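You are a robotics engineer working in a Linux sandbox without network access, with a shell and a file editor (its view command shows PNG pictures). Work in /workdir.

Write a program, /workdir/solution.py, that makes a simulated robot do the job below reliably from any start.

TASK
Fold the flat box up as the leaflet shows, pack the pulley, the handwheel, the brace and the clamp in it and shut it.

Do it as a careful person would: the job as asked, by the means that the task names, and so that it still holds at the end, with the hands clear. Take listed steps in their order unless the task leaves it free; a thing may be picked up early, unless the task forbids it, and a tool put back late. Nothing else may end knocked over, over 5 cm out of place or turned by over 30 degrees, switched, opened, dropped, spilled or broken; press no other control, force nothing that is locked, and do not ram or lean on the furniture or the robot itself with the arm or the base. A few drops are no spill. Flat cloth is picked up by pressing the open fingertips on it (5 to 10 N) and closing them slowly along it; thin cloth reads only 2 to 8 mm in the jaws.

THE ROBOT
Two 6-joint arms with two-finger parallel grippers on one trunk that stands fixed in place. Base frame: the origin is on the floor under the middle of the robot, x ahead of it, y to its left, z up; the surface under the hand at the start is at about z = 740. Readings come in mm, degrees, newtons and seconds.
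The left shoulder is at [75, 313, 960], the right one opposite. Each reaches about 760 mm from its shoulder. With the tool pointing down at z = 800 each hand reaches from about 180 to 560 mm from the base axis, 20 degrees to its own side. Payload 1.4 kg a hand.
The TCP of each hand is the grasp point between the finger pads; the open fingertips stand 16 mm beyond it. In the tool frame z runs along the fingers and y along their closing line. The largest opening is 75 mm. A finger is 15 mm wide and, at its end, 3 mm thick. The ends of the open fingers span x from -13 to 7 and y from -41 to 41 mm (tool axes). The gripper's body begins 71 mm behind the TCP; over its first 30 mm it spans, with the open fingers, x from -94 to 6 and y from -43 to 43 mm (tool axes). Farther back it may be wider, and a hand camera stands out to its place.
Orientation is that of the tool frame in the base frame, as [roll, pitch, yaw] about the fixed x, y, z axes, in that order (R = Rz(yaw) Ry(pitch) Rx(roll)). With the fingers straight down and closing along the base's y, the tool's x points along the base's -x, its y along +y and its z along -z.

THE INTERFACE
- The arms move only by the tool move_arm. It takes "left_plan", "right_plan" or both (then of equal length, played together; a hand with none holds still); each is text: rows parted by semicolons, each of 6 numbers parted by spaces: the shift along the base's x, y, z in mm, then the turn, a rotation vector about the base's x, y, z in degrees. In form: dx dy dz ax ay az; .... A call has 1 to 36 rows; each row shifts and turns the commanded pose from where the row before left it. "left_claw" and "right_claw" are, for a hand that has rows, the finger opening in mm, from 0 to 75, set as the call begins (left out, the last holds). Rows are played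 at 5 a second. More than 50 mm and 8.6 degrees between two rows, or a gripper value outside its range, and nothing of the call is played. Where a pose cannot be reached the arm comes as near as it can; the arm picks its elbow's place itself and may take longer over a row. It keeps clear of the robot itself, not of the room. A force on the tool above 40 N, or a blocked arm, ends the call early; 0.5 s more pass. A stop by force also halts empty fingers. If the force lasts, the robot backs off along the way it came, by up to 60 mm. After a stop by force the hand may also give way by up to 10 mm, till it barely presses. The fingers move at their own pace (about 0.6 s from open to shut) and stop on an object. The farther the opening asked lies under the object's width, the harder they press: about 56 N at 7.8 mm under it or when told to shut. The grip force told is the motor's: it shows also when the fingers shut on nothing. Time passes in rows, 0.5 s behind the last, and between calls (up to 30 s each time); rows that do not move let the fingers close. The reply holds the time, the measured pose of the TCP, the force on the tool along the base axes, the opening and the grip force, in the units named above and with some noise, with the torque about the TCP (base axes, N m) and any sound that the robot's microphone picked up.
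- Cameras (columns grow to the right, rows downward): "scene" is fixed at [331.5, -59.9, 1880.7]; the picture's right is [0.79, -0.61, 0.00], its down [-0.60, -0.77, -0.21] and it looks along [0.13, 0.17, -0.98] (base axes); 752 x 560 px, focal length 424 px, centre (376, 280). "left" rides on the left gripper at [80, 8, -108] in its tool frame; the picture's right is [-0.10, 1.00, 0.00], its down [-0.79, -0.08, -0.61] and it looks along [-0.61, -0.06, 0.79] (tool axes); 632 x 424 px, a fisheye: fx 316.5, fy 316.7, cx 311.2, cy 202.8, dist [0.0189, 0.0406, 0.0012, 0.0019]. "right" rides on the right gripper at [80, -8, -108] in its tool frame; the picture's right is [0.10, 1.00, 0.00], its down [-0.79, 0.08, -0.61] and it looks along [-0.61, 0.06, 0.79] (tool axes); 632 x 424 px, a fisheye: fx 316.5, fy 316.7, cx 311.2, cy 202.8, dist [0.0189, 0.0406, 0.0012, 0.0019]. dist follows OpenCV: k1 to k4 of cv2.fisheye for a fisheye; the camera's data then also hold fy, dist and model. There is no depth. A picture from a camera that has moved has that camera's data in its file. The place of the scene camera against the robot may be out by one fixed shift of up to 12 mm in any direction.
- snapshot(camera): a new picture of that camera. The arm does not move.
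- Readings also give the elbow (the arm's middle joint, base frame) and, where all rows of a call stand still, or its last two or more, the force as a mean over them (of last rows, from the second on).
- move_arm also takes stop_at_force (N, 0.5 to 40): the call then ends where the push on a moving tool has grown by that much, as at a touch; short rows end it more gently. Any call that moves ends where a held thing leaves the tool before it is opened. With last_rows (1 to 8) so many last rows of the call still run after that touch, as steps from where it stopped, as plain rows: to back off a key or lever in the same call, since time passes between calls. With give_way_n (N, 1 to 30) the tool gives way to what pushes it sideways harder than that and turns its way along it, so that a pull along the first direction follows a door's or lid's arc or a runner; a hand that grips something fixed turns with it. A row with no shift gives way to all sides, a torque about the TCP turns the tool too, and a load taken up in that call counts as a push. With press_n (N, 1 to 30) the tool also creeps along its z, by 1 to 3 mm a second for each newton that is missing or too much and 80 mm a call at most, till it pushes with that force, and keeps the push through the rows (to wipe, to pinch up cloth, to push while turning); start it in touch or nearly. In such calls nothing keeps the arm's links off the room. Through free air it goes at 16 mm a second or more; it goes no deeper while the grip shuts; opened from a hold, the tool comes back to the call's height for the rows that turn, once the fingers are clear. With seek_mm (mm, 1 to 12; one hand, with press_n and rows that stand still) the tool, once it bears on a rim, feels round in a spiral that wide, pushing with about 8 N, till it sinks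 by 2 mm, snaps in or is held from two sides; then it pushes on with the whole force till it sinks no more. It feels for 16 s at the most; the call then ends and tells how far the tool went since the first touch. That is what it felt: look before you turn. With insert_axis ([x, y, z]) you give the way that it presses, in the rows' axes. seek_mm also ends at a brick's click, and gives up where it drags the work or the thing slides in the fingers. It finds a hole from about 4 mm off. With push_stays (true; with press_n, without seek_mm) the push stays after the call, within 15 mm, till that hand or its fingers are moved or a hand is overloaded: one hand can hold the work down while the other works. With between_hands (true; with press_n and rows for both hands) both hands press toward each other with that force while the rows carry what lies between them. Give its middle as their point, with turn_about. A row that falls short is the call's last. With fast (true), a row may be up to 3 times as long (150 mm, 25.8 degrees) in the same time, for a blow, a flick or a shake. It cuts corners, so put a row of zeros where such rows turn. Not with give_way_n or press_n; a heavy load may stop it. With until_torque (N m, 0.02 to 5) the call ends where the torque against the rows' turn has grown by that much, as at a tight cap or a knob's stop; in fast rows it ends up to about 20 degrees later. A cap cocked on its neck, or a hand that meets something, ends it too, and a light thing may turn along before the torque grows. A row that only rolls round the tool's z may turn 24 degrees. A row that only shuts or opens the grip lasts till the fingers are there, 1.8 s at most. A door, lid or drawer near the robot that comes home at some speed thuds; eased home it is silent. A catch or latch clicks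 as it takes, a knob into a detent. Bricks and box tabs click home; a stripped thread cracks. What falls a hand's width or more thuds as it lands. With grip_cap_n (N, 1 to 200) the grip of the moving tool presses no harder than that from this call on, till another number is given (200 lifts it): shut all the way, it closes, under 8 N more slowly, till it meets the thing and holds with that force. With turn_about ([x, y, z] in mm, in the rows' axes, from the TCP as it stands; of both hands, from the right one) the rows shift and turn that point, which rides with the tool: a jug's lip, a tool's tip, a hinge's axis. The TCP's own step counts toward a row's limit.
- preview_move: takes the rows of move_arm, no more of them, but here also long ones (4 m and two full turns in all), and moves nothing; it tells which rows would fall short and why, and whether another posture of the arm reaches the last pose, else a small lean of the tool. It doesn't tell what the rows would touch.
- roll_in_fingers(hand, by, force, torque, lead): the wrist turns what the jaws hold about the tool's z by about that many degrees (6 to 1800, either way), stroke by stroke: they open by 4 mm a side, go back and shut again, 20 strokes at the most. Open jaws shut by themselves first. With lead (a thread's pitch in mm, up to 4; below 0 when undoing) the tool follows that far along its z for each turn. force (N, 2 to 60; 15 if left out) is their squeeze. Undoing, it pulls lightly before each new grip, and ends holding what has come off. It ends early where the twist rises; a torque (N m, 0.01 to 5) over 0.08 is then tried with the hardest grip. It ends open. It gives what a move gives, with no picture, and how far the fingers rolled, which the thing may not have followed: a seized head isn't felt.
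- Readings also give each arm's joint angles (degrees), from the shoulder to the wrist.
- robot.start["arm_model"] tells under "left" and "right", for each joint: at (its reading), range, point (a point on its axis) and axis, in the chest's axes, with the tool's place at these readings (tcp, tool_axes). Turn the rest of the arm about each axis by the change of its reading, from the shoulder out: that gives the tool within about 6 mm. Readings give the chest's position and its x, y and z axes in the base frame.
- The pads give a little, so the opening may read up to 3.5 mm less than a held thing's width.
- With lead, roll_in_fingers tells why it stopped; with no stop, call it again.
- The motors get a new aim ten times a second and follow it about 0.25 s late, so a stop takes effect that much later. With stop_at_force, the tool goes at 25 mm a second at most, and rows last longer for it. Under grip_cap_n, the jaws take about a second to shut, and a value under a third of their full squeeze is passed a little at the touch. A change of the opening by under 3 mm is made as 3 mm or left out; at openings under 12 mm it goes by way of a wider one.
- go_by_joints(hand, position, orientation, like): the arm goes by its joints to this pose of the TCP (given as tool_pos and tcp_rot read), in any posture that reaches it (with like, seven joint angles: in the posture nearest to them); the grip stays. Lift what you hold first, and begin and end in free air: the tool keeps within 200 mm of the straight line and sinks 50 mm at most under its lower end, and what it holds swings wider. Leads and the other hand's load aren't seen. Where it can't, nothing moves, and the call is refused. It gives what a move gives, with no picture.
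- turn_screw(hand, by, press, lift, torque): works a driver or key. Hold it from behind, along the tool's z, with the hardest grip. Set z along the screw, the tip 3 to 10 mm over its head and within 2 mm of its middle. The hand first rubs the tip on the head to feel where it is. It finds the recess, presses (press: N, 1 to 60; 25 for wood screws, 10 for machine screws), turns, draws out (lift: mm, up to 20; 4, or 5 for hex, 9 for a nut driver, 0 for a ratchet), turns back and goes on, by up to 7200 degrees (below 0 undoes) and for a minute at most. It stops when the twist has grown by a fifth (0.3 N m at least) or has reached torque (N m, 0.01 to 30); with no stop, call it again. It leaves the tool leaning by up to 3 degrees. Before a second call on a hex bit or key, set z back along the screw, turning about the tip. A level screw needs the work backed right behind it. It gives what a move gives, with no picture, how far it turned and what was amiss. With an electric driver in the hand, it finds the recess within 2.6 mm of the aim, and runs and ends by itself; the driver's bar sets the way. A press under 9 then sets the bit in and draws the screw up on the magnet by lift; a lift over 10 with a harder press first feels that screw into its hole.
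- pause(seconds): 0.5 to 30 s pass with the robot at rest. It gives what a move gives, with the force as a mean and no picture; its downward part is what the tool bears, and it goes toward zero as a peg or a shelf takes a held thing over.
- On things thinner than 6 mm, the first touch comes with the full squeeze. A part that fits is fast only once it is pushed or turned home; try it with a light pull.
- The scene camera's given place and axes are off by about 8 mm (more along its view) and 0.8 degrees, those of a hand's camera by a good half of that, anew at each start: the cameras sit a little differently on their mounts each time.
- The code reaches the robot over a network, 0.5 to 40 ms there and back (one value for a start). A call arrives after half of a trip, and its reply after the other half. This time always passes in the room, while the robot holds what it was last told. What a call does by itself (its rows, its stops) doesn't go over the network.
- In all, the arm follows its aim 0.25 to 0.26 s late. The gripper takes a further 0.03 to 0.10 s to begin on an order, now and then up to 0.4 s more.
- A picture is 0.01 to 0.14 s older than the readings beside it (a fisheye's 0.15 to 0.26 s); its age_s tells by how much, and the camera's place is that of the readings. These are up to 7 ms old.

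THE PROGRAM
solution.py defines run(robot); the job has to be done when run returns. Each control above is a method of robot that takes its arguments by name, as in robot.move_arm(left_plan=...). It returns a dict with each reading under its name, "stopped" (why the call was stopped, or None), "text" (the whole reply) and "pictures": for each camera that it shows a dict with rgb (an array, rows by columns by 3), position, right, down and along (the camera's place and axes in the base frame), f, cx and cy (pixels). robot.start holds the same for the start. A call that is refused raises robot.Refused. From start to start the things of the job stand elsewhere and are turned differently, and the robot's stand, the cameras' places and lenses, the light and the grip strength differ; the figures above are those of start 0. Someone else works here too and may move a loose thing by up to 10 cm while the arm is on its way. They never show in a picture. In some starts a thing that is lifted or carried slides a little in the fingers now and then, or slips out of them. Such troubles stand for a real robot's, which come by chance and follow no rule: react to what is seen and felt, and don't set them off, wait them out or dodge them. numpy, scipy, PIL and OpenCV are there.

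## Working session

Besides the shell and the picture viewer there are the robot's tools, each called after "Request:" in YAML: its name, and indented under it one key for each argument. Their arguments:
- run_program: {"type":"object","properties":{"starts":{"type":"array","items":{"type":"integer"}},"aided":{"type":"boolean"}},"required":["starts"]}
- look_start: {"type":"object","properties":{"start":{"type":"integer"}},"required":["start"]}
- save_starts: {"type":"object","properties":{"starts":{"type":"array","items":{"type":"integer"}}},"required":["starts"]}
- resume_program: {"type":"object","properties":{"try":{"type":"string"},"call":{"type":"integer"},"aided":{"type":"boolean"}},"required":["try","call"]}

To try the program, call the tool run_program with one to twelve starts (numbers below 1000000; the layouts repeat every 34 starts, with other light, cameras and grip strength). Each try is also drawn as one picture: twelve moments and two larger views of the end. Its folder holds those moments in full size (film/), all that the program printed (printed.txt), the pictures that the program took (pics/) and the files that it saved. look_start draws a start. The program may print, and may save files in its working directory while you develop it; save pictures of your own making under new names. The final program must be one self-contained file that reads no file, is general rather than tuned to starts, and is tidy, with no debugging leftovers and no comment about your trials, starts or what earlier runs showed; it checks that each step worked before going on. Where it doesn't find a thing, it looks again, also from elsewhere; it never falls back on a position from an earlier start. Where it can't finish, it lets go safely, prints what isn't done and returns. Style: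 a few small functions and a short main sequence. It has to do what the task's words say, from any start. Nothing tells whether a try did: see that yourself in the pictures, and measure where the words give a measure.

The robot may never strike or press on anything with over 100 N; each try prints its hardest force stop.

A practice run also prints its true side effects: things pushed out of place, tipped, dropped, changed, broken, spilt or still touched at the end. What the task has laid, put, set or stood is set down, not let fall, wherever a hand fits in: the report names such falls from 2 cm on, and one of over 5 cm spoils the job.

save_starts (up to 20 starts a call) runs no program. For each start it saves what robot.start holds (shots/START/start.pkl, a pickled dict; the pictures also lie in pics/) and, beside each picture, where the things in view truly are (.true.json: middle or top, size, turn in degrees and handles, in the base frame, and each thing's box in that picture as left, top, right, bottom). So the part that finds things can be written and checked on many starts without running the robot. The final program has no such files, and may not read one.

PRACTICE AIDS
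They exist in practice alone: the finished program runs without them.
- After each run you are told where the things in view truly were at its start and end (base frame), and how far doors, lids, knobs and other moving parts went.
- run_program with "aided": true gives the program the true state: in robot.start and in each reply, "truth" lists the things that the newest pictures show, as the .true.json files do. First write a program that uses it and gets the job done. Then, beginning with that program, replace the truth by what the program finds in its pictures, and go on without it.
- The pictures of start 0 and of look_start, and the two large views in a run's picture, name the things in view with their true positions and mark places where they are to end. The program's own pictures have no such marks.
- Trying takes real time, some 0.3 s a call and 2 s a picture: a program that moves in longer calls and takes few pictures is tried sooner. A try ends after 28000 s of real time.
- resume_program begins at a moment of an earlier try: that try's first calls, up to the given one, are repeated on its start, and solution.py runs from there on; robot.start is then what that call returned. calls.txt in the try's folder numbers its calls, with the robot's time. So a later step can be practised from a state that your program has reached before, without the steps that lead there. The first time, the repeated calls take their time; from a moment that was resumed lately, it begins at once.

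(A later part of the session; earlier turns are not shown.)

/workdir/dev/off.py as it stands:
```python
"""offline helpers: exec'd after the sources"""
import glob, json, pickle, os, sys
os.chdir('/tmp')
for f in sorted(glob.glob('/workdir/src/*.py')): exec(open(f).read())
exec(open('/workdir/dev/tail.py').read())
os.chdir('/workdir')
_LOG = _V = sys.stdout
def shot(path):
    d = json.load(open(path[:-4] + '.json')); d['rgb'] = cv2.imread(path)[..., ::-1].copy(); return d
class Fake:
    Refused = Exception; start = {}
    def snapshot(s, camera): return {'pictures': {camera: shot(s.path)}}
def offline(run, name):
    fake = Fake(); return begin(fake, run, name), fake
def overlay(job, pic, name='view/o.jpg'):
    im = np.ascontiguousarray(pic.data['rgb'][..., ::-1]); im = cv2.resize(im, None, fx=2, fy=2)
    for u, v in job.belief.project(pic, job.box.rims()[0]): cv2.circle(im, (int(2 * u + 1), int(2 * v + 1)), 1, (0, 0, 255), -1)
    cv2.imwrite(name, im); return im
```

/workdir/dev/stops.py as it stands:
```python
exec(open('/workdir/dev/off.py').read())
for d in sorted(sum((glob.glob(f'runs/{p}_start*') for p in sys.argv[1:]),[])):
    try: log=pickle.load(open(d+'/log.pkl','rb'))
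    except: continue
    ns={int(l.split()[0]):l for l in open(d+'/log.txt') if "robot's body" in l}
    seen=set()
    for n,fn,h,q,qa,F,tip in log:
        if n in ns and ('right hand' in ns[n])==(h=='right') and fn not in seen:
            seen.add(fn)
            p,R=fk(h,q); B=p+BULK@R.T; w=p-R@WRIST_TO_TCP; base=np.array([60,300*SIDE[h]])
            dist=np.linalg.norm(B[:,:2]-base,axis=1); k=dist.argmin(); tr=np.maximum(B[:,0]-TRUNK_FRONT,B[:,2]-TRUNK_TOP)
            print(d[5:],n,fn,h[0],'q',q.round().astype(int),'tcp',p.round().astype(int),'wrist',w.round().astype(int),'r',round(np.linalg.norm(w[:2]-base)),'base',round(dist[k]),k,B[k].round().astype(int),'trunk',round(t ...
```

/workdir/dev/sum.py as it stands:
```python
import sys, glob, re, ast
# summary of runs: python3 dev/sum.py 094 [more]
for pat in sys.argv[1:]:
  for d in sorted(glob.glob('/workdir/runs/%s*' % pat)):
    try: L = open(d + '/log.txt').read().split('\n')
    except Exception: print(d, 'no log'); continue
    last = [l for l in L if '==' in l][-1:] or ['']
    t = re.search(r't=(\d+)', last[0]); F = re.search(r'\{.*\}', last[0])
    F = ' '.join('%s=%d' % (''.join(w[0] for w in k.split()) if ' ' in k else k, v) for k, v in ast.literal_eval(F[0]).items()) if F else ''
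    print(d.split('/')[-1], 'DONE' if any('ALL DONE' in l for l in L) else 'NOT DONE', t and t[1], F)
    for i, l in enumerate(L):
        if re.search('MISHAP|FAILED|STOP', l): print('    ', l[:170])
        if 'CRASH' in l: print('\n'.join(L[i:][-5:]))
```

Request:
run_program:
  starts: [52,43,35,40,56,37,44,67,48,60]
  aided: true

```text
start 52: the program ran to its end; ended at 1036 s after 381 calls; force stops 0; side effects: none; picture: runs/105_start52/film.png
truly, at the start (base frame, mm): flat box middle [517.0, -354.0, 741.0], turned -161.0 degrees; pulley middle [380.0, 63.0, 753.0], turned -113.0 degrees; flat box inside top [517.0, -355.0, 743.0], turned -161.0 degrees; handwheel middle [350.0, -8.0, 753.0], turned -103.0 degrees; brace middle [452.0, 33.0, 753.0], turned -121.0 degrees; clamp middle [422.0, -39.0, 753.0], turned -88.0 degrees; flat box right front ear middle [366.0, -290.0, 741.0], turned to -0.0 degrees (shut 90.0, open 0.0); flat box inner wall middle [462.0, -201.0, 741.0], turned to -0.0 degrees (shut 90.0, open 0.0); flat box wall top middle [471.0, -226.0, 741.0], turned to -0.0 degrees (shut 90.0, open 0.0); flat box front wall middle [480.0, -252.0, 741.0], turned to -0.0 degrees (shut 90.0, open 0.0); flat box right side middle [403.0, -394.0, 741.0], turned to 0.0 degrees (shut 90.0, open 0.0); order tray middle [401.0, 12.0, 745.0], turned -113.0 degrees; flat box left front ear middle [594.0, -210.0, 741.0], turned to -0.0 degrees (shut 90.0, open 0.0); fan carrier middle [636.0, 439.0, 764.0], turned 0.0 degrees; flat box right back ear middle [439.0, -495.0, 741.0], turned to 0.0 degrees (shut 90.0, open 0.0); flat box back wall middle [553.0, -456.0, 741.0], turned to -0.0 degrees (shut 90.0, open 0.0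)
truly, at the end (base frame, mm): flat box middle [365.0, -201.0, 741.0], turned -178.0 degrees; pulley middle [380.0, 63.0, 753.0], turned -113.0 degrees; flat box inside top [365.0, -202.0, 743.0], turned -178.0 degrees; handwheel middle [350.0, -8.0, 753.0], turned -103.0 degrees; brace middle [452.0, 33.0, 753.0], turned -121.0 degrees; clamp middle [422.0, -39.0, 753.0], turned -88.0 degrees; flat box right lid wing middle [262.0, -419.0, 742.0], turned to 0.1 degrees (shut 90.0, open 0.0); flat box lid flap middle [376.0, -510.0, 742.0], turned to 0.1 degrees (shut 90.0, open 0.0); flat box lid middle [373.0, -412.0, 742.0], turned to -0.0 degrees (shut 90.0, open 0.0); flat box right back ear middle [298.0, -285.0, 766.0], turned to 88.7 degrees (shut 90.0, open 0.0); flat box back wall middle [369.0, -309.0, 742.0], turned to 0.0 degrees (shut 90.0, open 0.0); flat box left lid wing middle [483.0, -411.0, 742.0], turned to 0.2 degrees (shut 90.0, open 0.0); flat box left back ear middle [438.0, -279.0, 766.0], turned to 90.5 degrees (shut 90.0, open 0.0); flat box right side middle [268.0, -204.0, 766.0], turned to 89.7 degrees (shut 90.0, open 0.0); flat box left side middle [462.0, -197.0, 766.0], turned to 89.2 degrees (shut 90.0, open 0.0); flat box right front ear middle [294.0, -122.0, 766.0], turned to 89.6 degrees (shut 90.0, open 0.0)
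truly, parts that move: flat box right front ear turns from 90 (shut) to 0 (open) degrees: -0 at the start, -0.2 to 145.7 on the way, 89.6 at the end; flat box inner wall turns from 90 (shut) to 0 (open) degrees: -0 at the start, -0 to 110.2 on the way, 93 at the end; flat box wall top turns from 90 (shut) to 0 (open) degrees: -0 at the start, -0.3 to 97.3 on the way, 86.1 at the end; flat box front wall turns from 90 (shut) to 0 (open) degrees: -0 at the start, -0.4 to 90.7 on the way, 89.4 at the end; flat box right side turns from 90 (shut) to 0 (open) degrees: 0 at the start, 0 to 134.1 on the way, 89.7 at the end; flat box left front ear turns from 90 (shut) to 0 (open) degrees: -0 at the start, -3.8 to 145.3 on the way, 89.6 at the end; flat box right back ear turns from 90 (shut) to 0 (open) degrees: 0 at the start, -0.5 to 153.2 on the way, 88.7 at the end; flat box back wall turns from 90 (shut) to 0 (open) degrees: -0 at the start, -0.8 to 2.7 on the way, 0 at the end
raise lid: the right hand does not get through
raise lid: the right hand does not get through
raise lid: the right hand does not get through
raise lid: the right hand does not get through
raise lid: the right hand does not get through

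start 43: the program ran to its end; ended at 845 s after 308 calls; force stops 0; side effects: none; picture: runs/105_start43/film.png
truly, at the start (base frame, mm): flat box middle [413.0, -262.0, 741.0], turned -170.0 degrees; pulley middle [440.0, -6.0, 753.0], turned 12.0 degrees; flat box inside top [413.0, -264.0, 743.0], turned -170.0 degrees; handwheel middle [517.0, 11.0, 753.0], turned 22.0 degrees; brace middle [424.0, 70.0, 753.0], turned 4.0 degrees; clamp middle [500.0, 87.0, 753.0], turned 37.0 degrees; flat box right side middle [294.0, -283.0, 741.0], turned to 0.0 degrees (shut 90.0, open 0.0); flat box back wall middle [431.0, -369.0, 741.0], turned to -0.0 degrees (shut 90.0, open 0.0); flat box front wall middle [395.0, -156.0, 741.0], turned to -0.0 degrees (shut 90.0, open 0.0); flat box right back ear middle [312.0, -389.0, 741.0], turned to 0.0 degrees (shut 90.0, open 0.0); flat box right front ear middle [276.0, -174.0, 741.0], turned to -0.0 degrees (shut 90.0, open 0.0); flat box wall top middle [390.0, -129.0, 741.0], turned to -0.0 degrees (shut 90.0, open 0.0); flat box left side middle [532.0, -242.0, 741.0], turned to 0.0 degrees (shut 90.0, open 0.0); flat box inner wall middle [386.0, -102.0, 741.0], turned to 0.0 degrees (shut 90.0, open 0.0); flat box left back ear middle [550.0, -348.0, 741.0], turned to 0.0 degrees (shut 90.0, open 0.0); flat box left front ear middle [513.0, -134.0, 741.0], turned to -0.0 degrees (shut 90.0, open 0.0)
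truly, at the end (base frame, mm): flat box middle [357.0, -165.0, 741.0], turned 180.0 degrees; pulley middle [440.0, -6.0, 753.0], turned 12.0 degrees; flat box inside top [357.0, -167.0, 743.0], turned 180.0 degrees; handwheel middle [517.0, 11.0, 753.0], turned 22.0 degrees; brace middle [424.0, 70.0, 753.0], turned 4.0 degrees; clamp middle [500.0, 87.0, 753.0], turned 37.0 degrees; flat box lid flap middle [356.0, -385.0, 921.0], turned to -0.5 degrees (shut 90.0, open 0.0); flat box right lid wing middle [246.0, -330.0, 842.0], turned to 0.2 degrees (shut 90.0, open 0.0); flat box lid middle [356.0, -329.0, 840.0], turned to 12.3 degrees (shut 90.0, open 0.0); flat box left lid wing middle [467.0, -331.0, 842.0], turned to 0.2 degrees (shut 90.0, open 0.0); flat box right back ear middle [287.0, -245.0, 766.0], turned to 90.8 degrees (shut 90.0, open 0.0); flat box back wall middle [356.0, -267.0, 758.0], turned to 43.2 degrees (shut 90.0, open 0.0); fan carrier middle [536.0, 439.0, 764.0], turned 0.0 degrees; flat box left back ear middle [426.0, -246.0, 766.0], turned to 90.9 degrees (shut 90.0, open 0.0); flat box right side middle [260.0, -165.0, 766.0], turned to 89.8 degrees (shut 90.0, open 0.0); folded teal t-shirt middle [361.0, -841.0, 771.0], turned -89.0 degrees
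truly, parts that move: flat box right side turns from 90 (shut) to 0 (open) degrees: 0 at the start, 0 to 135.8 on the way, 89.8 at the end; flat box back wall turns from 90 (shut) to 0 (open) degrees: -0 at the start, -1.1 to 43.2 on the way, 43.2 at the end; flat box front wall turns from 90 (shut) to 0 (open) degrees: -0 at the start, -1.1 to 90.7 on the way, 89.4 at the end; flat box right back ear turns from 90 (shut) to 0 (open) degrees: 0 at the start, -2.7 to 152.9 on the way, 90.8 at the end; flat box right front ear turns from 90 (shut) to 0 (open) degrees: -0 at the start, -2.7 to 145.7 on the way, 89.6 at the end; flat box wall top turns from 90 (shut) to 0 (open) degrees: -0 at the start, -0.3 to 97.2 on the way, 90.3 at the end; flat box left side turns from 90 (shut) to 0 (open) degrees: 0 at the start, 0 to 135.7 on the way, 89.4 at the end; flat box inner wall turns from 90 (shut) to 0 (open) degrees: 0 at the start, 0 to 111 on the way, 88.8 at the end
calibrate left: the right hand does not get through
fold wing far wing: the wall is not in the fingers
fold wing far wing: the wall is not in the fingers
fold wing far wing: the wall is not in the fingers
fold wing far wing: the wall is not in the fingers
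fold wing far wing: the wall is not in the fingers

start 35: the program ran to its end; ended at 857 s after 307 calls; force stops 0; side effects: none; picture: runs/105_start35/film.png
truly, at the start (base frame, mm): flat box middle [436.0, -255.0, 741.0], turned -149.0 degrees; pulley middle [416.0, 106.0, 753.0], turned -110.0 degrees; flat box inside top [437.0, -256.0, 743.0], turned -149.0 degrees; handwheel middle [389.0, 33.0, 753.0], turned -100.0 degrees; brace middle [489.0, 79.0, 753.0], turned -118.0 degrees; clamp middle [462.0, 6.0, 753.0], turned -85.0 degrees; flat box right front ear middle [276.0, -222.0, 741.0], turned to -0.0 degrees (shut 90.0, open 0.0); flat box front wall middle [381.0, -162.0, 741.0], turned to -0.0 degrees (shut 90.0, open 0.0); flat box right side middle [333.0, -317.0, 741.0], turned to 0.0 degrees (shut 90.0, open 0.0); flat box wall top middle [367.0, -138.0, 741.0], turned to -0.0 degrees (shut 90.0, open 0.0); flat box inner wall middle [353.0, -115.0, 741.0], turned to 0.0 degrees (shut 90.0, open 0.0); order tray middle [439.0, 56.0, 745.0], turned -110.0 degrees; flat box right back ear middle [388.0, -409.0, 741.0], turned to 0.0 degrees (shut 90.0, open 0.0); flat box back wall middle [492.0, -348.0, 741.0], turned to -0.0 degrees (shut 90.0, open 0.0); flat box left front ear middle [483.0, -99.0, 741.0], turned to -0.0 degrees (shut 90.0, open 0.0); flat box left side middle [540.0, -193.0, 741.0], turned to 0.0 degrees (shut 90.0, open 0.0)
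truly, at the end (base frame, mm): flat box middle [356.0, -140.0, 741.0], turned -179.0 degrees; pulley middle [416.0, 106.0, 753.0], turned -110.0 degrees; flat box inside top [356.0, -142.0, 743.0], turned -179.0 degrees; handwheel middle [389.0, 33.0, 753.0], turned -100.0 degrees; brace middle [489.0, 79.0, 753.0], turned -118.0 degrees; clamp middle [462.0, 6.0, 753.0], turned -85.0 degrees; flat box lid flap middle [358.0, -358.0, 922.0], turned to -0.7 degrees (shut 90.0, open 0.0); flat box right lid wing middle [247.0, -306.0, 843.0], turned to 0.2 degrees (shut 90.0, open 0.0); flat box lid middle [358.0, -303.0, 840.0], turned to 13.0 degrees (shut 90.0, open 0.0); flat box left lid wing middle [468.0, -304.0, 843.0], turned to 0.2 degrees (shut 90.0, open 0.0); flat box right back ear middle [287.0, -222.0, 765.0], turned to 90.0 degrees (shut 90.0, open 0.0); flat box back wall middle [357.0, -242.0, 758.0], turned to 43.3 degrees (shut 90.0, open 0.0); flat box left back ear middle [427.0, -220.0, 766.0], turned to 90.0 degrees (shut 90.0, open 0.0); flat box right side middle [260.0, -141.0, 766.0], turned to 90.1 degrees (shut 90.0, open 0.0); fan carrier middle [636.0, 439.0, 764.0], turned 0.0 degrees; folded teal t-shirt middle [461.0, -841.0, 771.0], turned -89.0 degrees
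truly, parts that move: flat box right front ear turns from 90 (shut) to 0 (open) degrees: -0 at the start, -2.1 to 145.5 on the way, 89.6 at the end; flat box front wall turns from 90 (shut) to 0 (open) degrees: -0 at the start, -1.6 to 90.7 on the way, 89.4 at the end; flat box right side turns from 90 (shut) to 0 (open) degrees: 0 at the start, 0 to 135.4 on the way, 90.1 at the end; flat box wall top turns from 90 (shut) to 0 (open) degrees: -0 at the start, -0.3 to 97.2 on the way, 89.2 at the end; flat box inner wall turns from 90 (shut) to 0 (open) degrees: 0 at the start, 0 to 111.7 on the way, 89.9 at the end; flat box right back ear turns from 90 (shut) to 0 (open) degrees: 0 at the start, -2.1 to 154.1 on the way, 90 at the end; flat box back wall turns from 90 (shut) to 0 (open) degrees: -0 at the start, -0.9 to 43.3 on the way, 43.3 at the end; flat box left front ear turns from 90 (shut) to 0 (open) degrees: -0 at the start, -3.1 to 145.4 on the way, 89.6 at the end
fold wing far wing: the wall is not in the fingers
fold wing far wing: the wall is not in the fingers
fold wing far wing: the wall is not in the fingers
fold wing far wing: the wall is not in the fingers
fold wing far wing: the wall is not in the fingers

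start 40: the program ran to its end; ended at 537 s after 193 calls; force stops 1, the hardest at 40 N; side effects: none; picture: runs/105_start40/film.png
truly, at the start (base frame, mm): flat box middle [456.0, -202.0, 741.0], turned 162.0 degrees; pulley middle [472.0, 109.0, 753.0], turned 44.0 degrees; flat box inside top [455.0, -204.0, 743.0], turned 162.0 degrees; handwheel middle [528.0, 164.0, 753.0], turned 54.0 degrees; brace middle [417.0, 165.0, 753.0], turned 36.0 degrees; clamp middle [473.0, 220.0, 753.0], turned 69.0 degrees; flat box right side middle [341.0, -165.0, 741.0], turned to 0.0 degrees (shut 90.0, open 0.0); flat box right front ear middle [375.0, -61.0, 741.0], turned to -0.0 degrees (shut 90.0, open 0.0); order tray middle [472.0, 165.0, 745.0], turned 44.0 degrees; flat box right back ear middle [308.0, -268.0, 741.0], turned to 0.0 degrees (shut 90.0, open 0.0); flat box front wall middle [489.0, -99.0, 741.0], turned to -0.0 degrees (shut 90.0, open 0.0); flat box wall top middle [497.0, -73.0, 741.0], turned to -0.0 degrees (shut 90.0, open 0.0); flat box inner wall middle [506.0, -48.0, 741.0], turned to -0.0 degrees (shut 90.0, open 0.0); flat box back wall middle [422.0, -305.0, 741.0], turned to -0.0 degrees (shut 90.0, open 0.0); flat box right lid wing middle [285.0, -372.0, 741.0], turned to 0.0 degrees (shut 90.0, open 0.0); flat box left side middle [570.0, -239.0, 741.0], turned to 0.0 degrees (shut 90.0, open 0.0)
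truly, at the end (base frame, mm): flat box middle [399.0, -238.0, 742.0], turned 179.0 degrees; pulley middle [472.0, 109.0, 753.0], turned 44.0 degrees; flat box inside top [399.0, -240.0, 743.0], turned 179.0 degrees; handwheel middle [528.0, 164.0, 753.0], turned 54.0 degrees; brace middle [417.0, 165.0, 753.0], turned 36.0 degrees; clamp middle [473.0, 220.0, 753.0], turned 69.0 degrees; flat box right lid wing middle [284.0, -450.0, 742.0], turned to 0.1 degrees (shut 90.0, open 0.0); flat box right back ear middle [296.0, -344.0, 765.0], turned to -0.9 degrees (shut 90.0, open 0.0); flat box lid flap middle [392.0, -548.0, 742.0], turned to 0.1 degrees (shut 90.0, open 0.0); flat box lid middle [394.0, -450.0, 741.0], turned to 0.0 degrees (shut 90.0, open 0.0); flat box back wall middle [397.0, -347.0, 741.0], turned to 0.0 degrees (shut 90.0, open 0.0); flat box right side middle [299.0, -236.0, 765.0], turned to 81.3 degrees (shut 90.0, open 0.0); flat box left lid wing middle [505.0, -455.0, 742.0], turned to 0.3 degrees (shut 90.0, open 0.0); flat box left back ear middle [499.0, -348.0, 765.0], turned to 0.1 degrees (shut 90.0, open 0.0); folded teal t-shirt middle [511.0, -741.0, 771.0], turned -89.0 degrees; folded teal t-shirt middle [519.0, -737.0, 750.0], turned -91.0 degrees
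truly, parts that move: flat box right side turns from 90 (shut) to 0 (open) degrees: 0 at the start, 0 to 137.5 on the way, 81.3 at the end; flat box right front ear turns from 90 (shut) to 0 (open) degrees: -0 at the start, -6.3 to -0 on the way, -0.9 at the end; flat box right back ear turns from 90 (shut) to 0 (open) degrees: 0 at the start, -6.2 to 0.2 on the way, -0.9 at the end; flat box front wall turns from 90 (shut) to 0 (open) degrees: -0 at the start, -0.1 to 0.2 on the way, -0 at the end; flat box wall top turns from 90 (shut) to 0 (open) degrees: -0 at the start, -0.2 to -0 on the way, -0 at the end; flat box inner wall turns from 90 (shut) to 0 (open) degrees: -0 at the start, -0 to 0.2 on the way, 0 at the end; flat box back wall turns from 90 (shut) to 0 (open) degrees: -0 at the start, -0.1 to 0.2 on the way, 0 at the end; flat box right lid wing turns from 90 (shut) to 0 (open) degrees: 0 at the start, 0 to 0.1 on the way, 0.1 at the end
fold ear far front ear: the right hand does not get through
fold ear far front ear: a hand has met something
fold ear far front ear: the right hand does not get through
fold ear far front ear: the right hand does not get through
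fold ear far front ear: the right hand does not get through

start 56: the program ran to its end; ended at 1242 s after 461 calls; force stops 1, the hardest at 40 N; side effects: none; picture: runs/105_start56/film.png
truly, at the start (base frame, mm): flat box middle [325.0, -260.0, 741.0], turned 166.0 degrees; pulley middle [354.0, 127.0, 753.0], turned -176.0 degrees; flat box inside top [324.0, -262.0, 743.0], turned 166.0 degrees; handwheel middle [276.0, 121.0, 753.0], turned -166.0 degrees; brace middle [359.0, 49.0, 753.0], turned 176.0 degrees; clamp middle [281.0, 44.0, 753.0], turned -151.0 degrees; order tray middle [318.0, 85.0, 745.0], turned -176.0 degrees; flat box inner wall middle [363.0, -102.0, 741.0], turned to 0.0 degrees (shut 90.0, open 0.0); flat box right front ear middle [234.0, -125.0, 741.0], turned to -0.0 degrees (shut 90.0, open 0.0); flat box front wall middle [351.0, -155.0, 741.0], turned to -0.0 degrees (shut 90.0, open 0.0); flat box right side middle [208.0, -231.0, 741.0], turned to 0.0 degrees (shut 90.0, open 0.0); flat box wall top middle [357.0, -128.0, 741.0], turned to -0.0 degrees (shut 90.0, open 0.0); flat box back wall middle [299.0, -365.0, 741.0], turned to -0.0 degrees (shut 90.0, open 0.0); flat box left side middle [442.0, -289.0, 741.0], turned to 0.0 degrees (shut 90.0, open 0.0); flat box right back ear middle [182.0, -336.0, 741.0], turned to 0.0 degrees (shut 90.0, open 0.0); flat box left front ear middle [468.0, -182.0, 741.0], turned to -0.0 degrees (shut 90.0, open 0.0)
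truly, at the end (base frame, mm): flat box middle [368.0, -110.0, 741.0], turned 179.0 degrees; pulley middle [413.0, -150.0, 752.0], turned 140.0 degrees; flat box inside top [368.0, -112.0, 743.0], turned 179.0 degrees; brace middle [324.0, -76.0, 752.0], turned 88.0 degrees; clamp middle [408.0, -86.0, 752.0], turned -92.0 degrees; fan carrier middle [536.0, 489.0, 764.0], turned 0.0 degrees; flat box right back ear middle [296.0, -189.0, 766.0], turned to 89.4 degrees (shut 90.0, open 0.0); folded teal t-shirt middle [361.0, -791.0, 771.0], turned -89.0 degrees; folded teal t-shirt middle [369.0, -787.0, 750.0], turned -91.0 degrees; flat box back wall middle [366.0, -195.0, 766.0], turned to 87.5 degrees (shut 90.0, open 0.0); flat box right lid wing middle [276.0, -112.0, 768.0], turned to 90.8 degrees (shut 90.0, open 0.0); flat box lid middle [368.0, -117.0, 786.0], turned to 94.8 degrees (shut 90.0, open 0.0); flat box right side middle [272.0, -108.0, 766.0], turned to 89.6 degrees (shut 90.0, open 0.0); order tray middle [318.0, 85.0, 745.0], turned -176.0 degrees
truly, parts that move: flat box inner wall turns from 90 (shut) to 0 (open) degrees: 0 at the start, 0 to 109.3 on the way, 87.7 at the end; flat box right front ear turns from 90 (shut) to 0 (open) degrees: -0 at the start, -5 to 145.6 on the way, 89.6 at the end; flat box front wall turns from 90 (shut) to 0 (open) degrees: -0 at the start, -1.1 to 90.7 on the way, 89.4 at the end; flat box right side turns from 90 (shut) to 0 (open) degrees: 0 at the start, 0 to 136.9 on the way, 89.6 at the end; flat box wall top turns from 90 (shut) to 0 (open) degrees: -0 at the start, -0.4 to 97.5 on the way, 91.4 at the end; flat box back wall turns from 90 (shut) to 0 (open) degrees: -0 at the start, -1 to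 90.5 on the way, 87.5 at the end; flat box left side turns from 90 (shut) to 0 (open) degrees: 0 at the start, 0 to 137.2 on the way, 89.6 at the end; flat box right back ear turns from 90 (shut) to 0 (open) degrees: 0 at the start, -5 to 153.3 on the way, 89.4 at the end
pack pulley: a hand has met something

start 37: the program ran to its end; ended at 1158 s after 442 calls; force stops 0; side effects: none; picture: runs/105_start37/film.png
truly, at the start (base frame, mm): flat box middle [304.0, -141.0, 741.0], turned 159.0 degrees; pulley middle [373.0, 259.0, 753.0], turned 163.0 degrees; flat box inside top [304.0, -143.0, 743.0], turned 159.0 degrees; handwheel middle [298.0, 282.0, 753.0], turned 173.0 degrees; brace middle [350.0, 184.0, 753.0], turned 155.0 degrees; clamp middle [275.0, 207.0, 753.0], turned -172.0 degrees; order tray middle [324.0, 233.0, 745.0], turned 163.0 degrees; flat box right front ear middle [230.0, 4.0, 741.0], turned to -0.0 degrees (shut 90.0, open 0.0); flat box front wall middle [343.0, -40.0, 741.0], turned to -0.0 degrees (shut 90.0, open 0.0); flat box wall top middle [352.0, -14.0, 741.0], turned to -0.0 degrees (shut 90.0, open 0.0); flat box right side middle [192.0, -99.0, 741.0], turned to 0.0 degrees (shut 90.0, open 0.0); flat box inner wall middle [362.0, 11.0, 741.0], turned to -0.0 degrees (shut 90.0, open 0.0); flat box right back ear middle [154.0, -199.0, 741.0], turned to 0.0 degrees (shut 90.0, open 0.0); flat box left front ear middle [456.0, -81.0, 741.0], turned to -0.0 degrees (shut 90.0, open 0.0); flat box back wall middle [266.0, -242.0, 741.0], turned to -0.0 degrees (shut 90.0, open 0.0); flat box left side middle [417.0, -184.0, 741.0], turned to 0.0 degrees (shut 90.0, open 0.0)
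truly, at the end (base frame, mm): flat box middle [357.0, -64.0, 741.0], turned 178.0 degrees; pulley middle [401.0, -96.0, 752.0], turned 83.0 degrees; flat box inside top [357.0, -66.0, 743.0], turned 178.0 degrees; handwheel middle [316.0, -97.0, 752.0], turned 88.0 degrees; brace middle [314.0, -26.0, 752.0], turned 89.0 degrees; clamp middle [401.0, -39.0, 752.0], turned 59.0 degrees; folded teal t-shirt middle [359.0, -656.0, 771.0], turned -93.0 degrees; folded teal t-shirt middle [368.0, -656.0, 750.0], turned -95.0 degrees; order tray middle [324.0, 233.0, 745.0], turned 163.0 degrees; fan carrier middle [536.0, 639.0, 764.0], turned 0.0 degrees; flat box right back ear middle [285.0, -142.0, 766.0], turned to 89.5 degrees (shut 90.0, open 0.0); flat box back wall middle [354.0, -149.0, 766.0], turned to 87.5 degrees (shut 90.0, open 0.0)
truly, parts that move: flat box right front ear turns from 90 (shut) to 0 (open) degrees: -0 at the start, -6.5 to 145.9 on the way, 89.6 at the end; flat box front wall turns from 90 (shut) to 0 (open) degrees: -0 at the start, -1.6 to 90.7 on the way, 89.4 at the end; flat box wall top turns from 90 (shut) to 0 (open) degrees: -0 at the start, -0.3 to 96.6 on the way, 89.8 at the end; flat box right side turns from 90 (shut) to 0 (open) degrees: 0 at the start, 0 to 137.7 on the way, 89.7 at the end; flat box inner wall turns from 90 (shut) to 0 (open) degrees: -0 at the start, -0 to 111.6 on the way, 89.3 at the end; flat box right back ear turns from 90 (shut) to 0 (open) degrees: 0 at the start, -6.5 to 153.6 on the way, 89.5 at the end; flat box left front ear turns from 90 (shut) to 0 (open) degrees: -0 at the start, -2.5 to 145.7 on the way, 89.6 at the end; flat box back wall turns from 90 (shut) to 0 (open) degrees: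 -0 at the start, -0.5 to 90.5 on the way, 87.5 at the end

start 44: the program ran to its end; ended at 1146 s after 437 calls; force stops 0; side effects: none; picture: runs/105_start44/film.png
truly, at the start (base frame, mm): flat box middle [324.0, -263.0, 741.0], turned -167.0 degrees; pulley middle [377.0, 129.0, 753.0], turned -50.0 degrees; flat box inside top [324.0, -265.0, 743.0], turned -167.0 degrees; handwheel middle [426.0, 69.0, 753.0], turned -40.0 degrees; brace middle [437.0, 179.0, 753.0], turned -58.0 degrees; clamp middle [486.0, 119.0, 753.0], turned -25.0 degrees; order tray middle [431.0, 124.0, 745.0], turned -50.0 degrees; flat box front wall middle [300.0, -158.0, 741.0], turned to -0.0 degrees (shut 90.0, open 0.0); flat box wall top middle [293.0, -131.0, 741.0], turned to -0.0 degrees (shut 90.0, open 0.0); flat box left side middle [442.0, -236.0, 741.0], turned to 0.0 degrees (shut 90.0, open 0.0); flat box left front ear middle [417.0, -129.0, 741.0], turned to -0.0 degrees (shut 90.0, open 0.0); flat box inner wall middle [287.0, -105.0, 741.0], turned to 0.0 degrees (shut 90.0, open 0.0); flat box right side middle [207.0, -290.0, 741.0], turned to 0.0 degrees (shut 90.0, open 0.0); flat box right front ear middle [182.0, -183.0, 741.0], turned to -0.0 degrees (shut 90.0, open 0.0); flat box back wall middle [349.0, -369.0, 741.0], turned to -0.0 degrees (shut 90.0, open 0.0); flat box left back ear middle [466.0, -341.0, 741.0], turned to 0.0 degrees (shut 90.0, open 0.0)
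truly, at the end (base frame, mm): flat box middle [366.0, -95.0, 741.0], turned 177.0 degrees; pulley middle [412.0, -127.0, 752.0], turned -115.0 degrees; flat box inside top [366.0, -96.0, 743.0], turned 177.0 degrees; handwheel middle [327.0, -125.0, 752.0], turned -92.0 degrees; brace middle [325.0, -74.0, 752.0], turned -93.0 degrees; clamp middle [412.0, -69.0, 752.0], turned -94.0 degrees; fan carrier middle [536.0, 489.0, 764.0], turned 0.0 degrees; folded teal t-shirt middle [361.0, -791.0, 771.0], turned -89.0 degrees; folded teal t-shirt middle [369.0, -787.0, 750.0], turned -91.0 degrees; flat box right back ear middle [293.0, -172.0, 766.0], turned to 89.5 degrees (shut 90.0, open 0.0); flat box back wall middle [362.0, -179.0, 766.0], turned to 88.6 degrees (shut 90.0, open 0.0); flat box right lid wing middle [274.0, -94.0, 768.0], turned to 90.2 degrees (shut 90.0, open 0.0); flat box lid middle [366.0, -101.0, 786.0], turned to 93.8 degrees (shut 90.0, open 0.0); flat box right side middle [270.0, -90.0, 766.0], turned to 89.5 degrees (shut 90.0, open 0.0)
truly, parts that move: flat box front wall turns from 90 (shut) to 0 (open) degrees: -0 at the start, -1 to 90.7 on the way, 89.4 at the end; flat box wall top turns from 90 (shut) to 0 (open) degrees: -0 at the start, -0.3 to 96.9 on the way, 90.7 at the end; flat box left side turns from 90 (shut) to 0 (open) degrees: 0 at the start, 0 to 135.8 on the way, 89.5 at the end; flat box left front ear turns from 90 (shut) to 0 (open) degrees: -0 at the start, -2.8 to 145.5 on the way, 89.6 at the end; flat box inner wall turns from 90 (shut) to 0 (open) degrees: 0 at the start, 0 to 110.2 on the way, 88.5 at the end; flat box right side turns from 90 (shut) to 0 (open) degrees: 0 at the start, 0 to 136.6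 on the way, 89.5 at the end; flat box right front ear turns from 90 (shut) to 0 (open) degrees: -0 at the start, -4.3 to 145.2 on the way, 89.6 at the end; flat box back wall turns from 90 (shut) to 0 (open) degrees: -0 at the start, -1.2 to 90.5 on the way, 88.6 at the end

start 67: the program ran to its end; ended at 1257 s after 475 calls; force stops 1, the hardest at 41 N; side effects: bed towel was pushed out of place; picture: runs/105_start67/film.png
truly, at the start (base frame, mm): flat box middle [465.0, -278.0, 743.0], turned -173.0 degrees; pulley middle [322.0, 182.0, 753.0], turned -167.0 degrees; flat box inside top [465.0, -280.0, 744.0], turned -173.0 degrees; handwheel middle [246.0, 164.0, 753.0], turned -157.0 degrees; brace middle [340.0, 106.0, 753.0], turned -175.0 degrees; clamp middle [264.0, 88.0, 753.0], turned -142.0 degrees; flat box right front ear middle [331.0, -185.0, 742.0], turned to -0.0 degrees (shut 90.0, open 0.0); flat box right side middle [345.0, -294.0, 742.0], turned to 0.0 degrees (shut 90.0, open 0.0); flat box front wall middle [451.0, -171.0, 743.0], turned to -0.0 degrees (shut 90.0, open 0.0); order tray middle [293.0, 135.0, 745.0], turned -167.0 degrees; flat box wall top middle [447.0, -144.0, 742.0], turned to -0.0 degrees (shut 90.0, open 0.0); flat box inner wall middle [444.0, -117.0, 742.0], turned to -0.0 degrees (shut 90.0, open 0.0); flat box right back ear middle [359.0, -400.0, 742.0], turned to -0.0 degrees (shut 90.0, open 0.0); flat box back wall middle [478.0, -386.0, 742.0], turned to -0.1 degrees (shut 90.0, open 0.0); flat box left front ear middle [570.0, -154.0, 744.0], turned to -0.0 degrees (shut 90.0, open 0.0); flat box left side middle [584.0, -263.0, 744.0], turned to 0.6 degrees (shut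 90.0, open 0.0)
truly, at the end (base frame, mm): flat box middle [338.0, -67.0, 741.0], turned -179.0 degrees; pulley middle [381.0, -98.0, 752.0], turned 130.0 degrees; flat box inside top [338.0, -69.0, 743.0], turned -179.0 degrees; handwheel middle [296.0, -101.0, 752.0], turned 150.0 degrees; brace middle [293.0, -33.0, 752.0], turned 91.0 degrees; clamp middle [380.0, -41.0, 752.0], turned 89.0 degrees; fan carrier middle [536.0, 489.0, 764.0], turned 0.0 degrees; folded teal t-shirt middle [361.0, -791.0, 771.0], turned -89.0 degrees; folded teal t-shirt middle [369.0, -787.0, 750.0], turned -91.0 degrees; flat box right back ear middle [270.0, -149.0, 766.0], turned to 89.4 degrees (shut 90.0, open 0.0); flat box back wall middle [340.0, -152.0, 766.0], turned to 87.5 degrees (shut 90.0, open 0.0); order tray middle [293.0, 135.0, 745.0], turned -167.0 degrees; towel middle [538.0, -194.0, 757.0], its own corners [[487.0, -145.0, 745.0], [532.0, -284.0, 741.0], [512.0, -280.0, 746.0], [545.0, -26.0, 741.0]], 27% lying open
truly, parts that move: flat box right front ear turns from 90 (shut) to 0 (open) degrees: -0 at the start, -0.2 to 145.6 on the way, 89.6 at the end; flat box right side turns from 90 (shut) to 0 (open) degrees: 0 at the start, 0 to 134.2 on the way, 89.6 at the end; flat box front wall turns from 90 (shut) to 0 (open) degrees: -0 at the start, -0.6 to 90.7 on the way, 89.4 at the end; flat box wall top turns from 90 (shut) to 0 (open) degrees: -0 at the start, -0.3 to 96.8 on the way, 91 at the end; flat box inner wall turns from 90 (shut) to 0 (open) degrees: -0 at the start, -0 to 108.9 on the way, 88.2 at the end; flat box right back ear turns from 90 (shut) to 0 (open) degrees: -0 at the start, -0.2 to 152.5 on the way, 89.4 at the end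; flat box back wall turns from 90 (shut) to 0 (open) degrees: -0.1 at the start, -0.8 to 90.5 on the way, 87.5 at the end; flat box left front ear turns from 90 (shut) to 0 (open) degrees: -0 at the start, -8.1 to 145.3 on the way, 89.6 at the end
fold side near side: a hand has met something

start 48: the program ran to its end; ended at 1159 s after 440 calls; force stops 0; side effects: none; picture: runs/105_start48/film.png
truly, at the start (base frame, mm): flat box middle [355.0, -257.0, 742.0], turned -130.0 degrees; pulley middle [508.0, 94.0, 753.0], turned 95.0 degrees; flat box inside top [356.0, -258.0, 743.0], turned -130.0 degrees; handwheel middle [501.0, 171.0, 753.0], turned 105.0 degrees; brace middle [430.0, 87.0, 753.0], turned 87.0 degrees; clamp middle [424.0, 165.0, 753.0], turned 120.0 degrees; flat box front wall middle [272.0, -187.0, 742.0], turned to -0.0 degrees (shut 90.0, open 0.0); flat box left side middle [432.0, -165.0, 742.0], turned to -0.0 degrees (shut 90.0, open 0.0); flat box wall top middle [251.0, -170.0, 742.0], turned to 0.0 degrees (shut 90.0, open 0.0); flat box left front ear middle [348.0, -94.0, 742.0], turned to -0.0 degrees (shut 90.0, open 0.0); flat box inner wall middle [230.0, -152.0, 742.0], turned to 0.0 degrees (shut 90.0, open 0.0); order tray middle [466.0, 129.0, 745.0], turned 95.0 degrees; flat box back wall middle [437.0, -327.0, 742.0], turned to -0.0 degrees (shut 90.0, open 0.0); flat box right side middle [277.0, -349.0, 742.0], turned to -0.0 degrees (shut 90.0, open 0.0); flat box right front ear middle [193.0, -278.0, 742.0], turned to -0.0 degrees (shut 90.0, open 0.0); flat box left back ear middle [515.0, -235.0, 742.0], turned to -0.0 degrees (shut 90.0, open 0.0)
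truly, at the end (base frame, mm): flat box middle [363.0, -71.0, 741.0], turned 179.0 degrees; pulley middle [404.0, -104.0, 752.0], turned 60.0 degrees; flat box inside top [363.0, -73.0, 743.0], turned 179.0 degrees; handwheel middle [319.0, -102.0, 752.0], turned 31.0 degrees; brace middle [319.0, -37.0, 752.0], turned -2.0 degrees; clamp middle [404.0, -46.0, 752.0], turned 88.0 degrees; fan carrier middle [536.0, 489.0, 764.0], turned 0.0 degrees; folded teal t-shirt middle [361.0, -791.0, 771.0], turned -89.0 degrees; folded teal t-shirt middle [369.0, -787.0, 750.0], turned -91.0 degrees; flat box right back ear middle [291.0, -150.0, 766.0], turned to 89.5 degrees (shut 90.0, open 0.0); flat box back wall middle [361.0, -156.0, 766.0], turned to 87.5 degrees (shut 90.0, open 0.0)
truly, parts that move: flat box front wall turns from 90 (shut) to 0 (open) degrees: -0 at the start, -0.9 to 90.7 on the way, 89.4 at the end; flat box left side turns from 90 (shut) to 0 (open) degrees: -0 at the start, -0 to 136.2 on the way, 89.6 at the end; flat box wall top turns from 90 (shut) to 0 (open) degrees: 0 at the start, -0.4 to 97.1 on the way, 90.3 at the end; flat box left front ear turns from 90 (shut) to 0 (open) degrees: -0 at the start, -3.5 to 145.7 on the way, 89.6 at the end; flat box inner wall turns from 90 (shut) to 0 (open) degrees: 0 at the start, 0 to 111.2 on the way, 88.9 at the end; flat box back wall turns from 90 (shut) to 0 (open) degrees: -0 at the start, -0.8 to 90.5 on the way, 87.5 at the end; flat box right side turns from 90 (shut) to 0 (open) degrees: -0 at the start, -0 to 137.5 on the way, 89.6 at the end; flat box right front ear turns from 90 (shut) to 0 (open) degrees: -0 at the start, -6.2 to 145.3 on the way, 89.6 at the end

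start 60: the program ran to its end; ended at 151 s after 63 calls; force stops 0; side effects: none; picture: runs/105_start60/film.png
truly, at the start (base frame, mm): flat box middle [503.0, -153.0, 742.0], turned -136.0 degrees; pulley middle [486.0, 290.0, 753.0], turned -66.0 degrees; flat box inside top [504.0, -154.0, 744.0], turned -136.0 degrees; handwheel middle [519.0, 219.0, 753.0], turned -56.0 degrees; brace middle [557.0, 322.0, 753.0], turned -74.0 degrees; clamp middle [590.0, 251.0, 753.0], turned -41.0 degrees; flat box inner wall middle [390.0, -35.0, 742.0], turned to -0.0 degrees (shut 90.0, open 0.0); flat box right front ear middle [340.0, -157.0, 742.0], turned to 0.0 degrees (shut 90.0, open 0.0); flat box wall top middle [409.0, -55.0, 742.0], turned to -0.0 degrees (shut 90.0, open 0.0); flat box front wall middle [428.0, -75.0, 742.0], turned to -0.0 degrees (shut 90.0, open 0.0); flat box right side middle [415.0, -236.0, 742.0], turned to 0.0 degrees (shut 90.0, open 0.0); flat box left front ear middle [514.0, 10.0, 743.0], turned to -0.0 degrees (shut 90.0, open 0.0); flat box left side middle [590.0, -70.0, 743.0], turned to -0.0 degrees (shut 90.0, open 0.0); fan carrier middle [636.0, 589.0, 764.0], turned 0.0 degrees; flat box right back ear middle [490.0, -314.0, 742.0], turned to -0.0 degrees (shut 90.0, open 0.0); flat box back wall middle [577.0, -231.0, 742.0], turned to -0.0 degrees (shut 90.0, open 0.0)
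truly, at the end (base frame, mm): flat box middle [331.0, -185.0, 741.0], turned -171.0 degrees; pulley middle [486.0, 290.0, 753.0], turned -66.0 degrees; flat box inside top [332.0, -187.0, 743.0], turned -171.0 degrees; handwheel middle [519.0, 219.0, 753.0], turned -56.0 degrees; brace middle [557.0, 322.0, 753.0], turned -74.0 degrees; clamp middle [590.0, 251.0, 753.0], turned -41.0 degrees; flat box right lid wing middle [255.0, -414.0, 742.0], turned to 0.3 degrees (shut 90.0, open 0.0); flat box lid flap middle [379.0, -491.0, 742.0], turned to 0.5 degrees (shut 90.0, open 0.0); flat box lid middle [364.0, -394.0, 741.0], turned to -0.0 degrees (shut 90.0, open 0.0); flat box right back ear middle [229.0, -310.0, 742.0], turned to 0.2 degrees (shut 90.0, open 0.0); flat box back wall middle [348.0, -292.0, 741.0], turned to 0.0 degrees (shut 90.0, open 0.0); flat box left lid wing middle [474.0, -380.0, 742.0], turned to 1.3 degrees (shut 90.0, open 0.0); folded teal t-shirt middle [461.0, -691.0, 771.0], turned -89.0 degrees; folded teal t-shirt middle [469.0, -687.0, 750.0], turned -91.0 degrees; flat box right side middle [212.0, -204.0, 742.0], turned to 0.3 degrees (shut 90.0, open 0.0); flat box left back ear middle [467.0, -273.0, 742.0], turned to 0.2 degrees (shut 90.0, open 0.0)
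truly, parts that move: flat box inner wall turns from 90 (shut) to 0 (open) degrees: -0 at the start, -0 to -0 on the way, 0 at the end; flat box right front ear turns from 90 (shut) to 0 (open) degrees: 0 at the start, 0 to 0.3 on the way, 0.3 at the end; flat box wall top turns from 90 (shut) to 0 (open) degrees: -0 at the start, -0 to -0 on the way, 0 at the end; flat box front wall turns from 90 (shut) to 0 (open) degrees: -0 at the start, -0 to 0.1 on the way, 0 at the end; flat box right side turns from 90 (shut) to 0 (open) degrees: 0 at the start, 0 to 0.3 on the way, 0.3 at the end; flat box left front ear turns from 90 (shut) to 0 (open) degrees: -0 at the start, -0 to -0 on the way, 0 at the end; flat box left side turns from 90 (shut) to 0 (open) degrees: -0 at the start, -0 to 0.2 on the way, 0.2 at the end; flat box right back ear turns from 90 (shut) to 0 (open) degrees: -0 at the start, -0 to 0.2 on the way, 0.2 at the end
calibrate left: the right hand has met something
calibrate left: the right hand does not get through
calibrate left: the right hand does not get through
calibrate left: the right hand does not get through
calibrate left: the right hand does not get through
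```

```bash
cd /workdir; python3 dev/sum.py 105 | grep -v "held thing" | cut -c1-200 | awk '!s[substr($0,10,70)]++'; python3 dev/stops.py 105 | cut -c1-200
```

```text
105_start35 NOT DONE 850 front=89 rim=89 inner=90 back=43 lid=13 ns=90 fs=89 nfe=90 ffe=90 nbe=90 fbe=90
     276 hold_wall STOP  ["left hand out of reach, approached as far as the arm can: row 2 (row 2: the arm would meet the robot's body; s"]
     277 MISHAP fold wing far wing the wall is not in the fingers  [ 355.7 -140.  -179.4]
     284 MISHAP fold wing far wing the wall is not in the fingers  [ 355.8 -140.  -179.4]
     305 FAILED the wall is not in the fingers
105_start37 DONE 1154 front=89 rim=90 inner=89 back=88 lid=95 flap=85 ns=90 fs=90 nw=91 fw=91 nfe=90 ffe=90 nbe=90 fbe=90
105_start40 NOT DONE 519 ns=81 fs=77
     152 fold_ear STOP  ['right hand out of reach, approached as far as the arm can: row 21 (row 21: joint 4 at its end (1 is at the sho']
     153 MISHAP fold ear far front ear the right hand does not get through  [ 389.4 -224.2  179.7]
     154 withdraw STOP  ['right hand out of reach, approached as far as the arm can: row 5 (row 5: joint 4 at its end (1 is at the shoul']
     161 pin STOP stopped in row 8 (left hand): the force on the tool passed its limit a 
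     161 MISHAP fold ear far front ear a hand has met something  [ 391.2 -226.2  179.2]
     189 FAILED the right hand does not get through
105_start43 NOT DONE 837 front=89 rim=90 inner=89 back=43 lid=12 ns=90 fs=89 nfe=90 ffe=90 nbe=91 fbe=91
     15 stroke STOP  ["right hand out of reach, approached as far as the arm can: row 33 (row 33: the arm would meet the robot's body"]
     17 drag STOP  ["right hand out of reach, approached as far as the arm can: row 7 (row 7: the arm would meet the robot's body; "]
     18 MISHAP calibrate left the right hand does not get through  [ 263.  -276.4 -164.8]
     260 sweep_up STOP  ['right hand out of reach, approached as far as the arm can: row 12 (row 12: joint 4 at its end (1 is at the sho']
     278 MISHAP fold wing far wing the wall is not in the fingers  [ 356.7 -165.   179.9]
     285 MISHAP fold wing far wing the wall is not in the fingers  [ 356.6 -165.   179.9]
105_start44 DONE 1142 front=89 rim=91 inner=88 back=89 lid=94 flap=86 ns=90 fs=90 nw=90 fw=91 nfe=90 ffe=90 nbe=90 fbe=90
105_start48 DONE 1155 front=89 rim=90 inner=89 back=88 lid=95 flap=85 ns=90 fs=90 nw=91 fw=91 nfe=90 ffe=90 nbe=90 fbe=90
     304 bend STOP  ["right hand out of reach, approached as far as the arm can: row 4 (row 4: the arm would meet the robot's body; "]
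105_start52 NOT DONE 1021 front=90 rim=87 inner=94 ns=90 fs=89 nfe=90 ffe=90 nbe=89 fbe=90
     333 MISHAP raise lid the right hand does not get through  [ 364.3 -197.2 -178.5]
     344 MISHAP raise lid the right hand does not get through  [ 364.6 -198.7 -178.4]
     355 MISHAP raise lid the right hand does not get through  [ 364.7 -199.  -178.2]
     366 MISHAP raise lid the right hand does not get through  [ 364.7 -199.2 -178. ]
     377 MISHAP raise lid the right hand does not get through  [ 364.7 -200.7 -178. ]
105_start56 DONE 1238 front=89 rim=91 inner=88 back=88 lid=95 flap=85 ns=90 fs=90 nw=91 fw=90 nfe=90 ffe=90 nbe=89 fbe=89
     372 set_down STOP stopped in row 6 (left hand): the force on the tool passed its limit a ["left hand out of reach, approached as far as the arm can: row 6 (row 6: the arm
     372 MISHAP pack pulley a hand has met something  [ 370.2 -119.4  179.2]
105_start60 NOT DONE 146 
     41 stroke STOP stopped in row 9 (right hand): the arm was blocked (arm near the robot 
     41 MISHAP calibrate left the right hand has met something  [ 331.3 -185.1 -171.3]
     46 MISHAP calibrate left the right hand does not get through  [ 331.3 -185.1 -171.3]
     61 FAILED the right hand does not get through
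105_start67 DONE 1252 front=89 rim=91 inner=88 back=88 lid=95 flap=85 ns=90 fs=90 nw=91 fw=91 nfe=90 ffe=90 nbe=89 fbe=89
     126 let_go STOP stopped in row 7 (right hand): the force on the tool passed its limit  
     126 MISHAP fold side near side a hand has met something  [ 384.4 -249.  -178.3]
105_start35 276 hold_wall l q [ 63  33 101  30 122  58] tcp [302 -50 823] wrist [243 -56 984] r 401 base 359 10 [240 -10 903] trunk -4 2
105_start43 15 stroke r q [ 11  13 151  18  90 -47] tcp [ 229 -301  758] wrist [ 259 -263  923] r 203 base 133 9 [ 192 -282  825] trunk 14 2
105_start43 17 drag r q [  9 -11 142  54  86 -17] tcp [ 189 -282  868] wrist [ 245 -270 1031] r 187 base 60 2 [ 112 -330  979] trunk 22 0
105_start43 277 hold_wall l q [ 64  36  96  31 121  57] tcp [301 -76 824] wrist [242 -78 985] r 419 base 379 10 [240 -33 903] trunk -5 2
105_start48 304 bend r q [ 82 -14 154  24 129 -42] tcp [ 210 -139  881] wrist [  84 -120  997] r 181 base 136 2 [ 181 -239  979] trunk 22 5
105_start56 324 bend r q [ 82 -12 155  19 131 -51] tcp [ 219 -127  883] wrist [  86 -116  991] r 185 base 147 10 [ 131 -171  929] trunk 15 5
105_start60 45 stroke r q [-21  11 132  62  79  14] tcp [ 199 -307  864] wrist [ 281 -386  992] r 237 base 101 2 [ 161 -289 1001] trunk 28 0
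105_start67 341 bend r q [ 92 -23 159  17 128 -49] tcp [ 183 -107  891] wrist [  56 -135 1003] r 165 base 137 10 [ 105 -171  931] trunk 26 0
```

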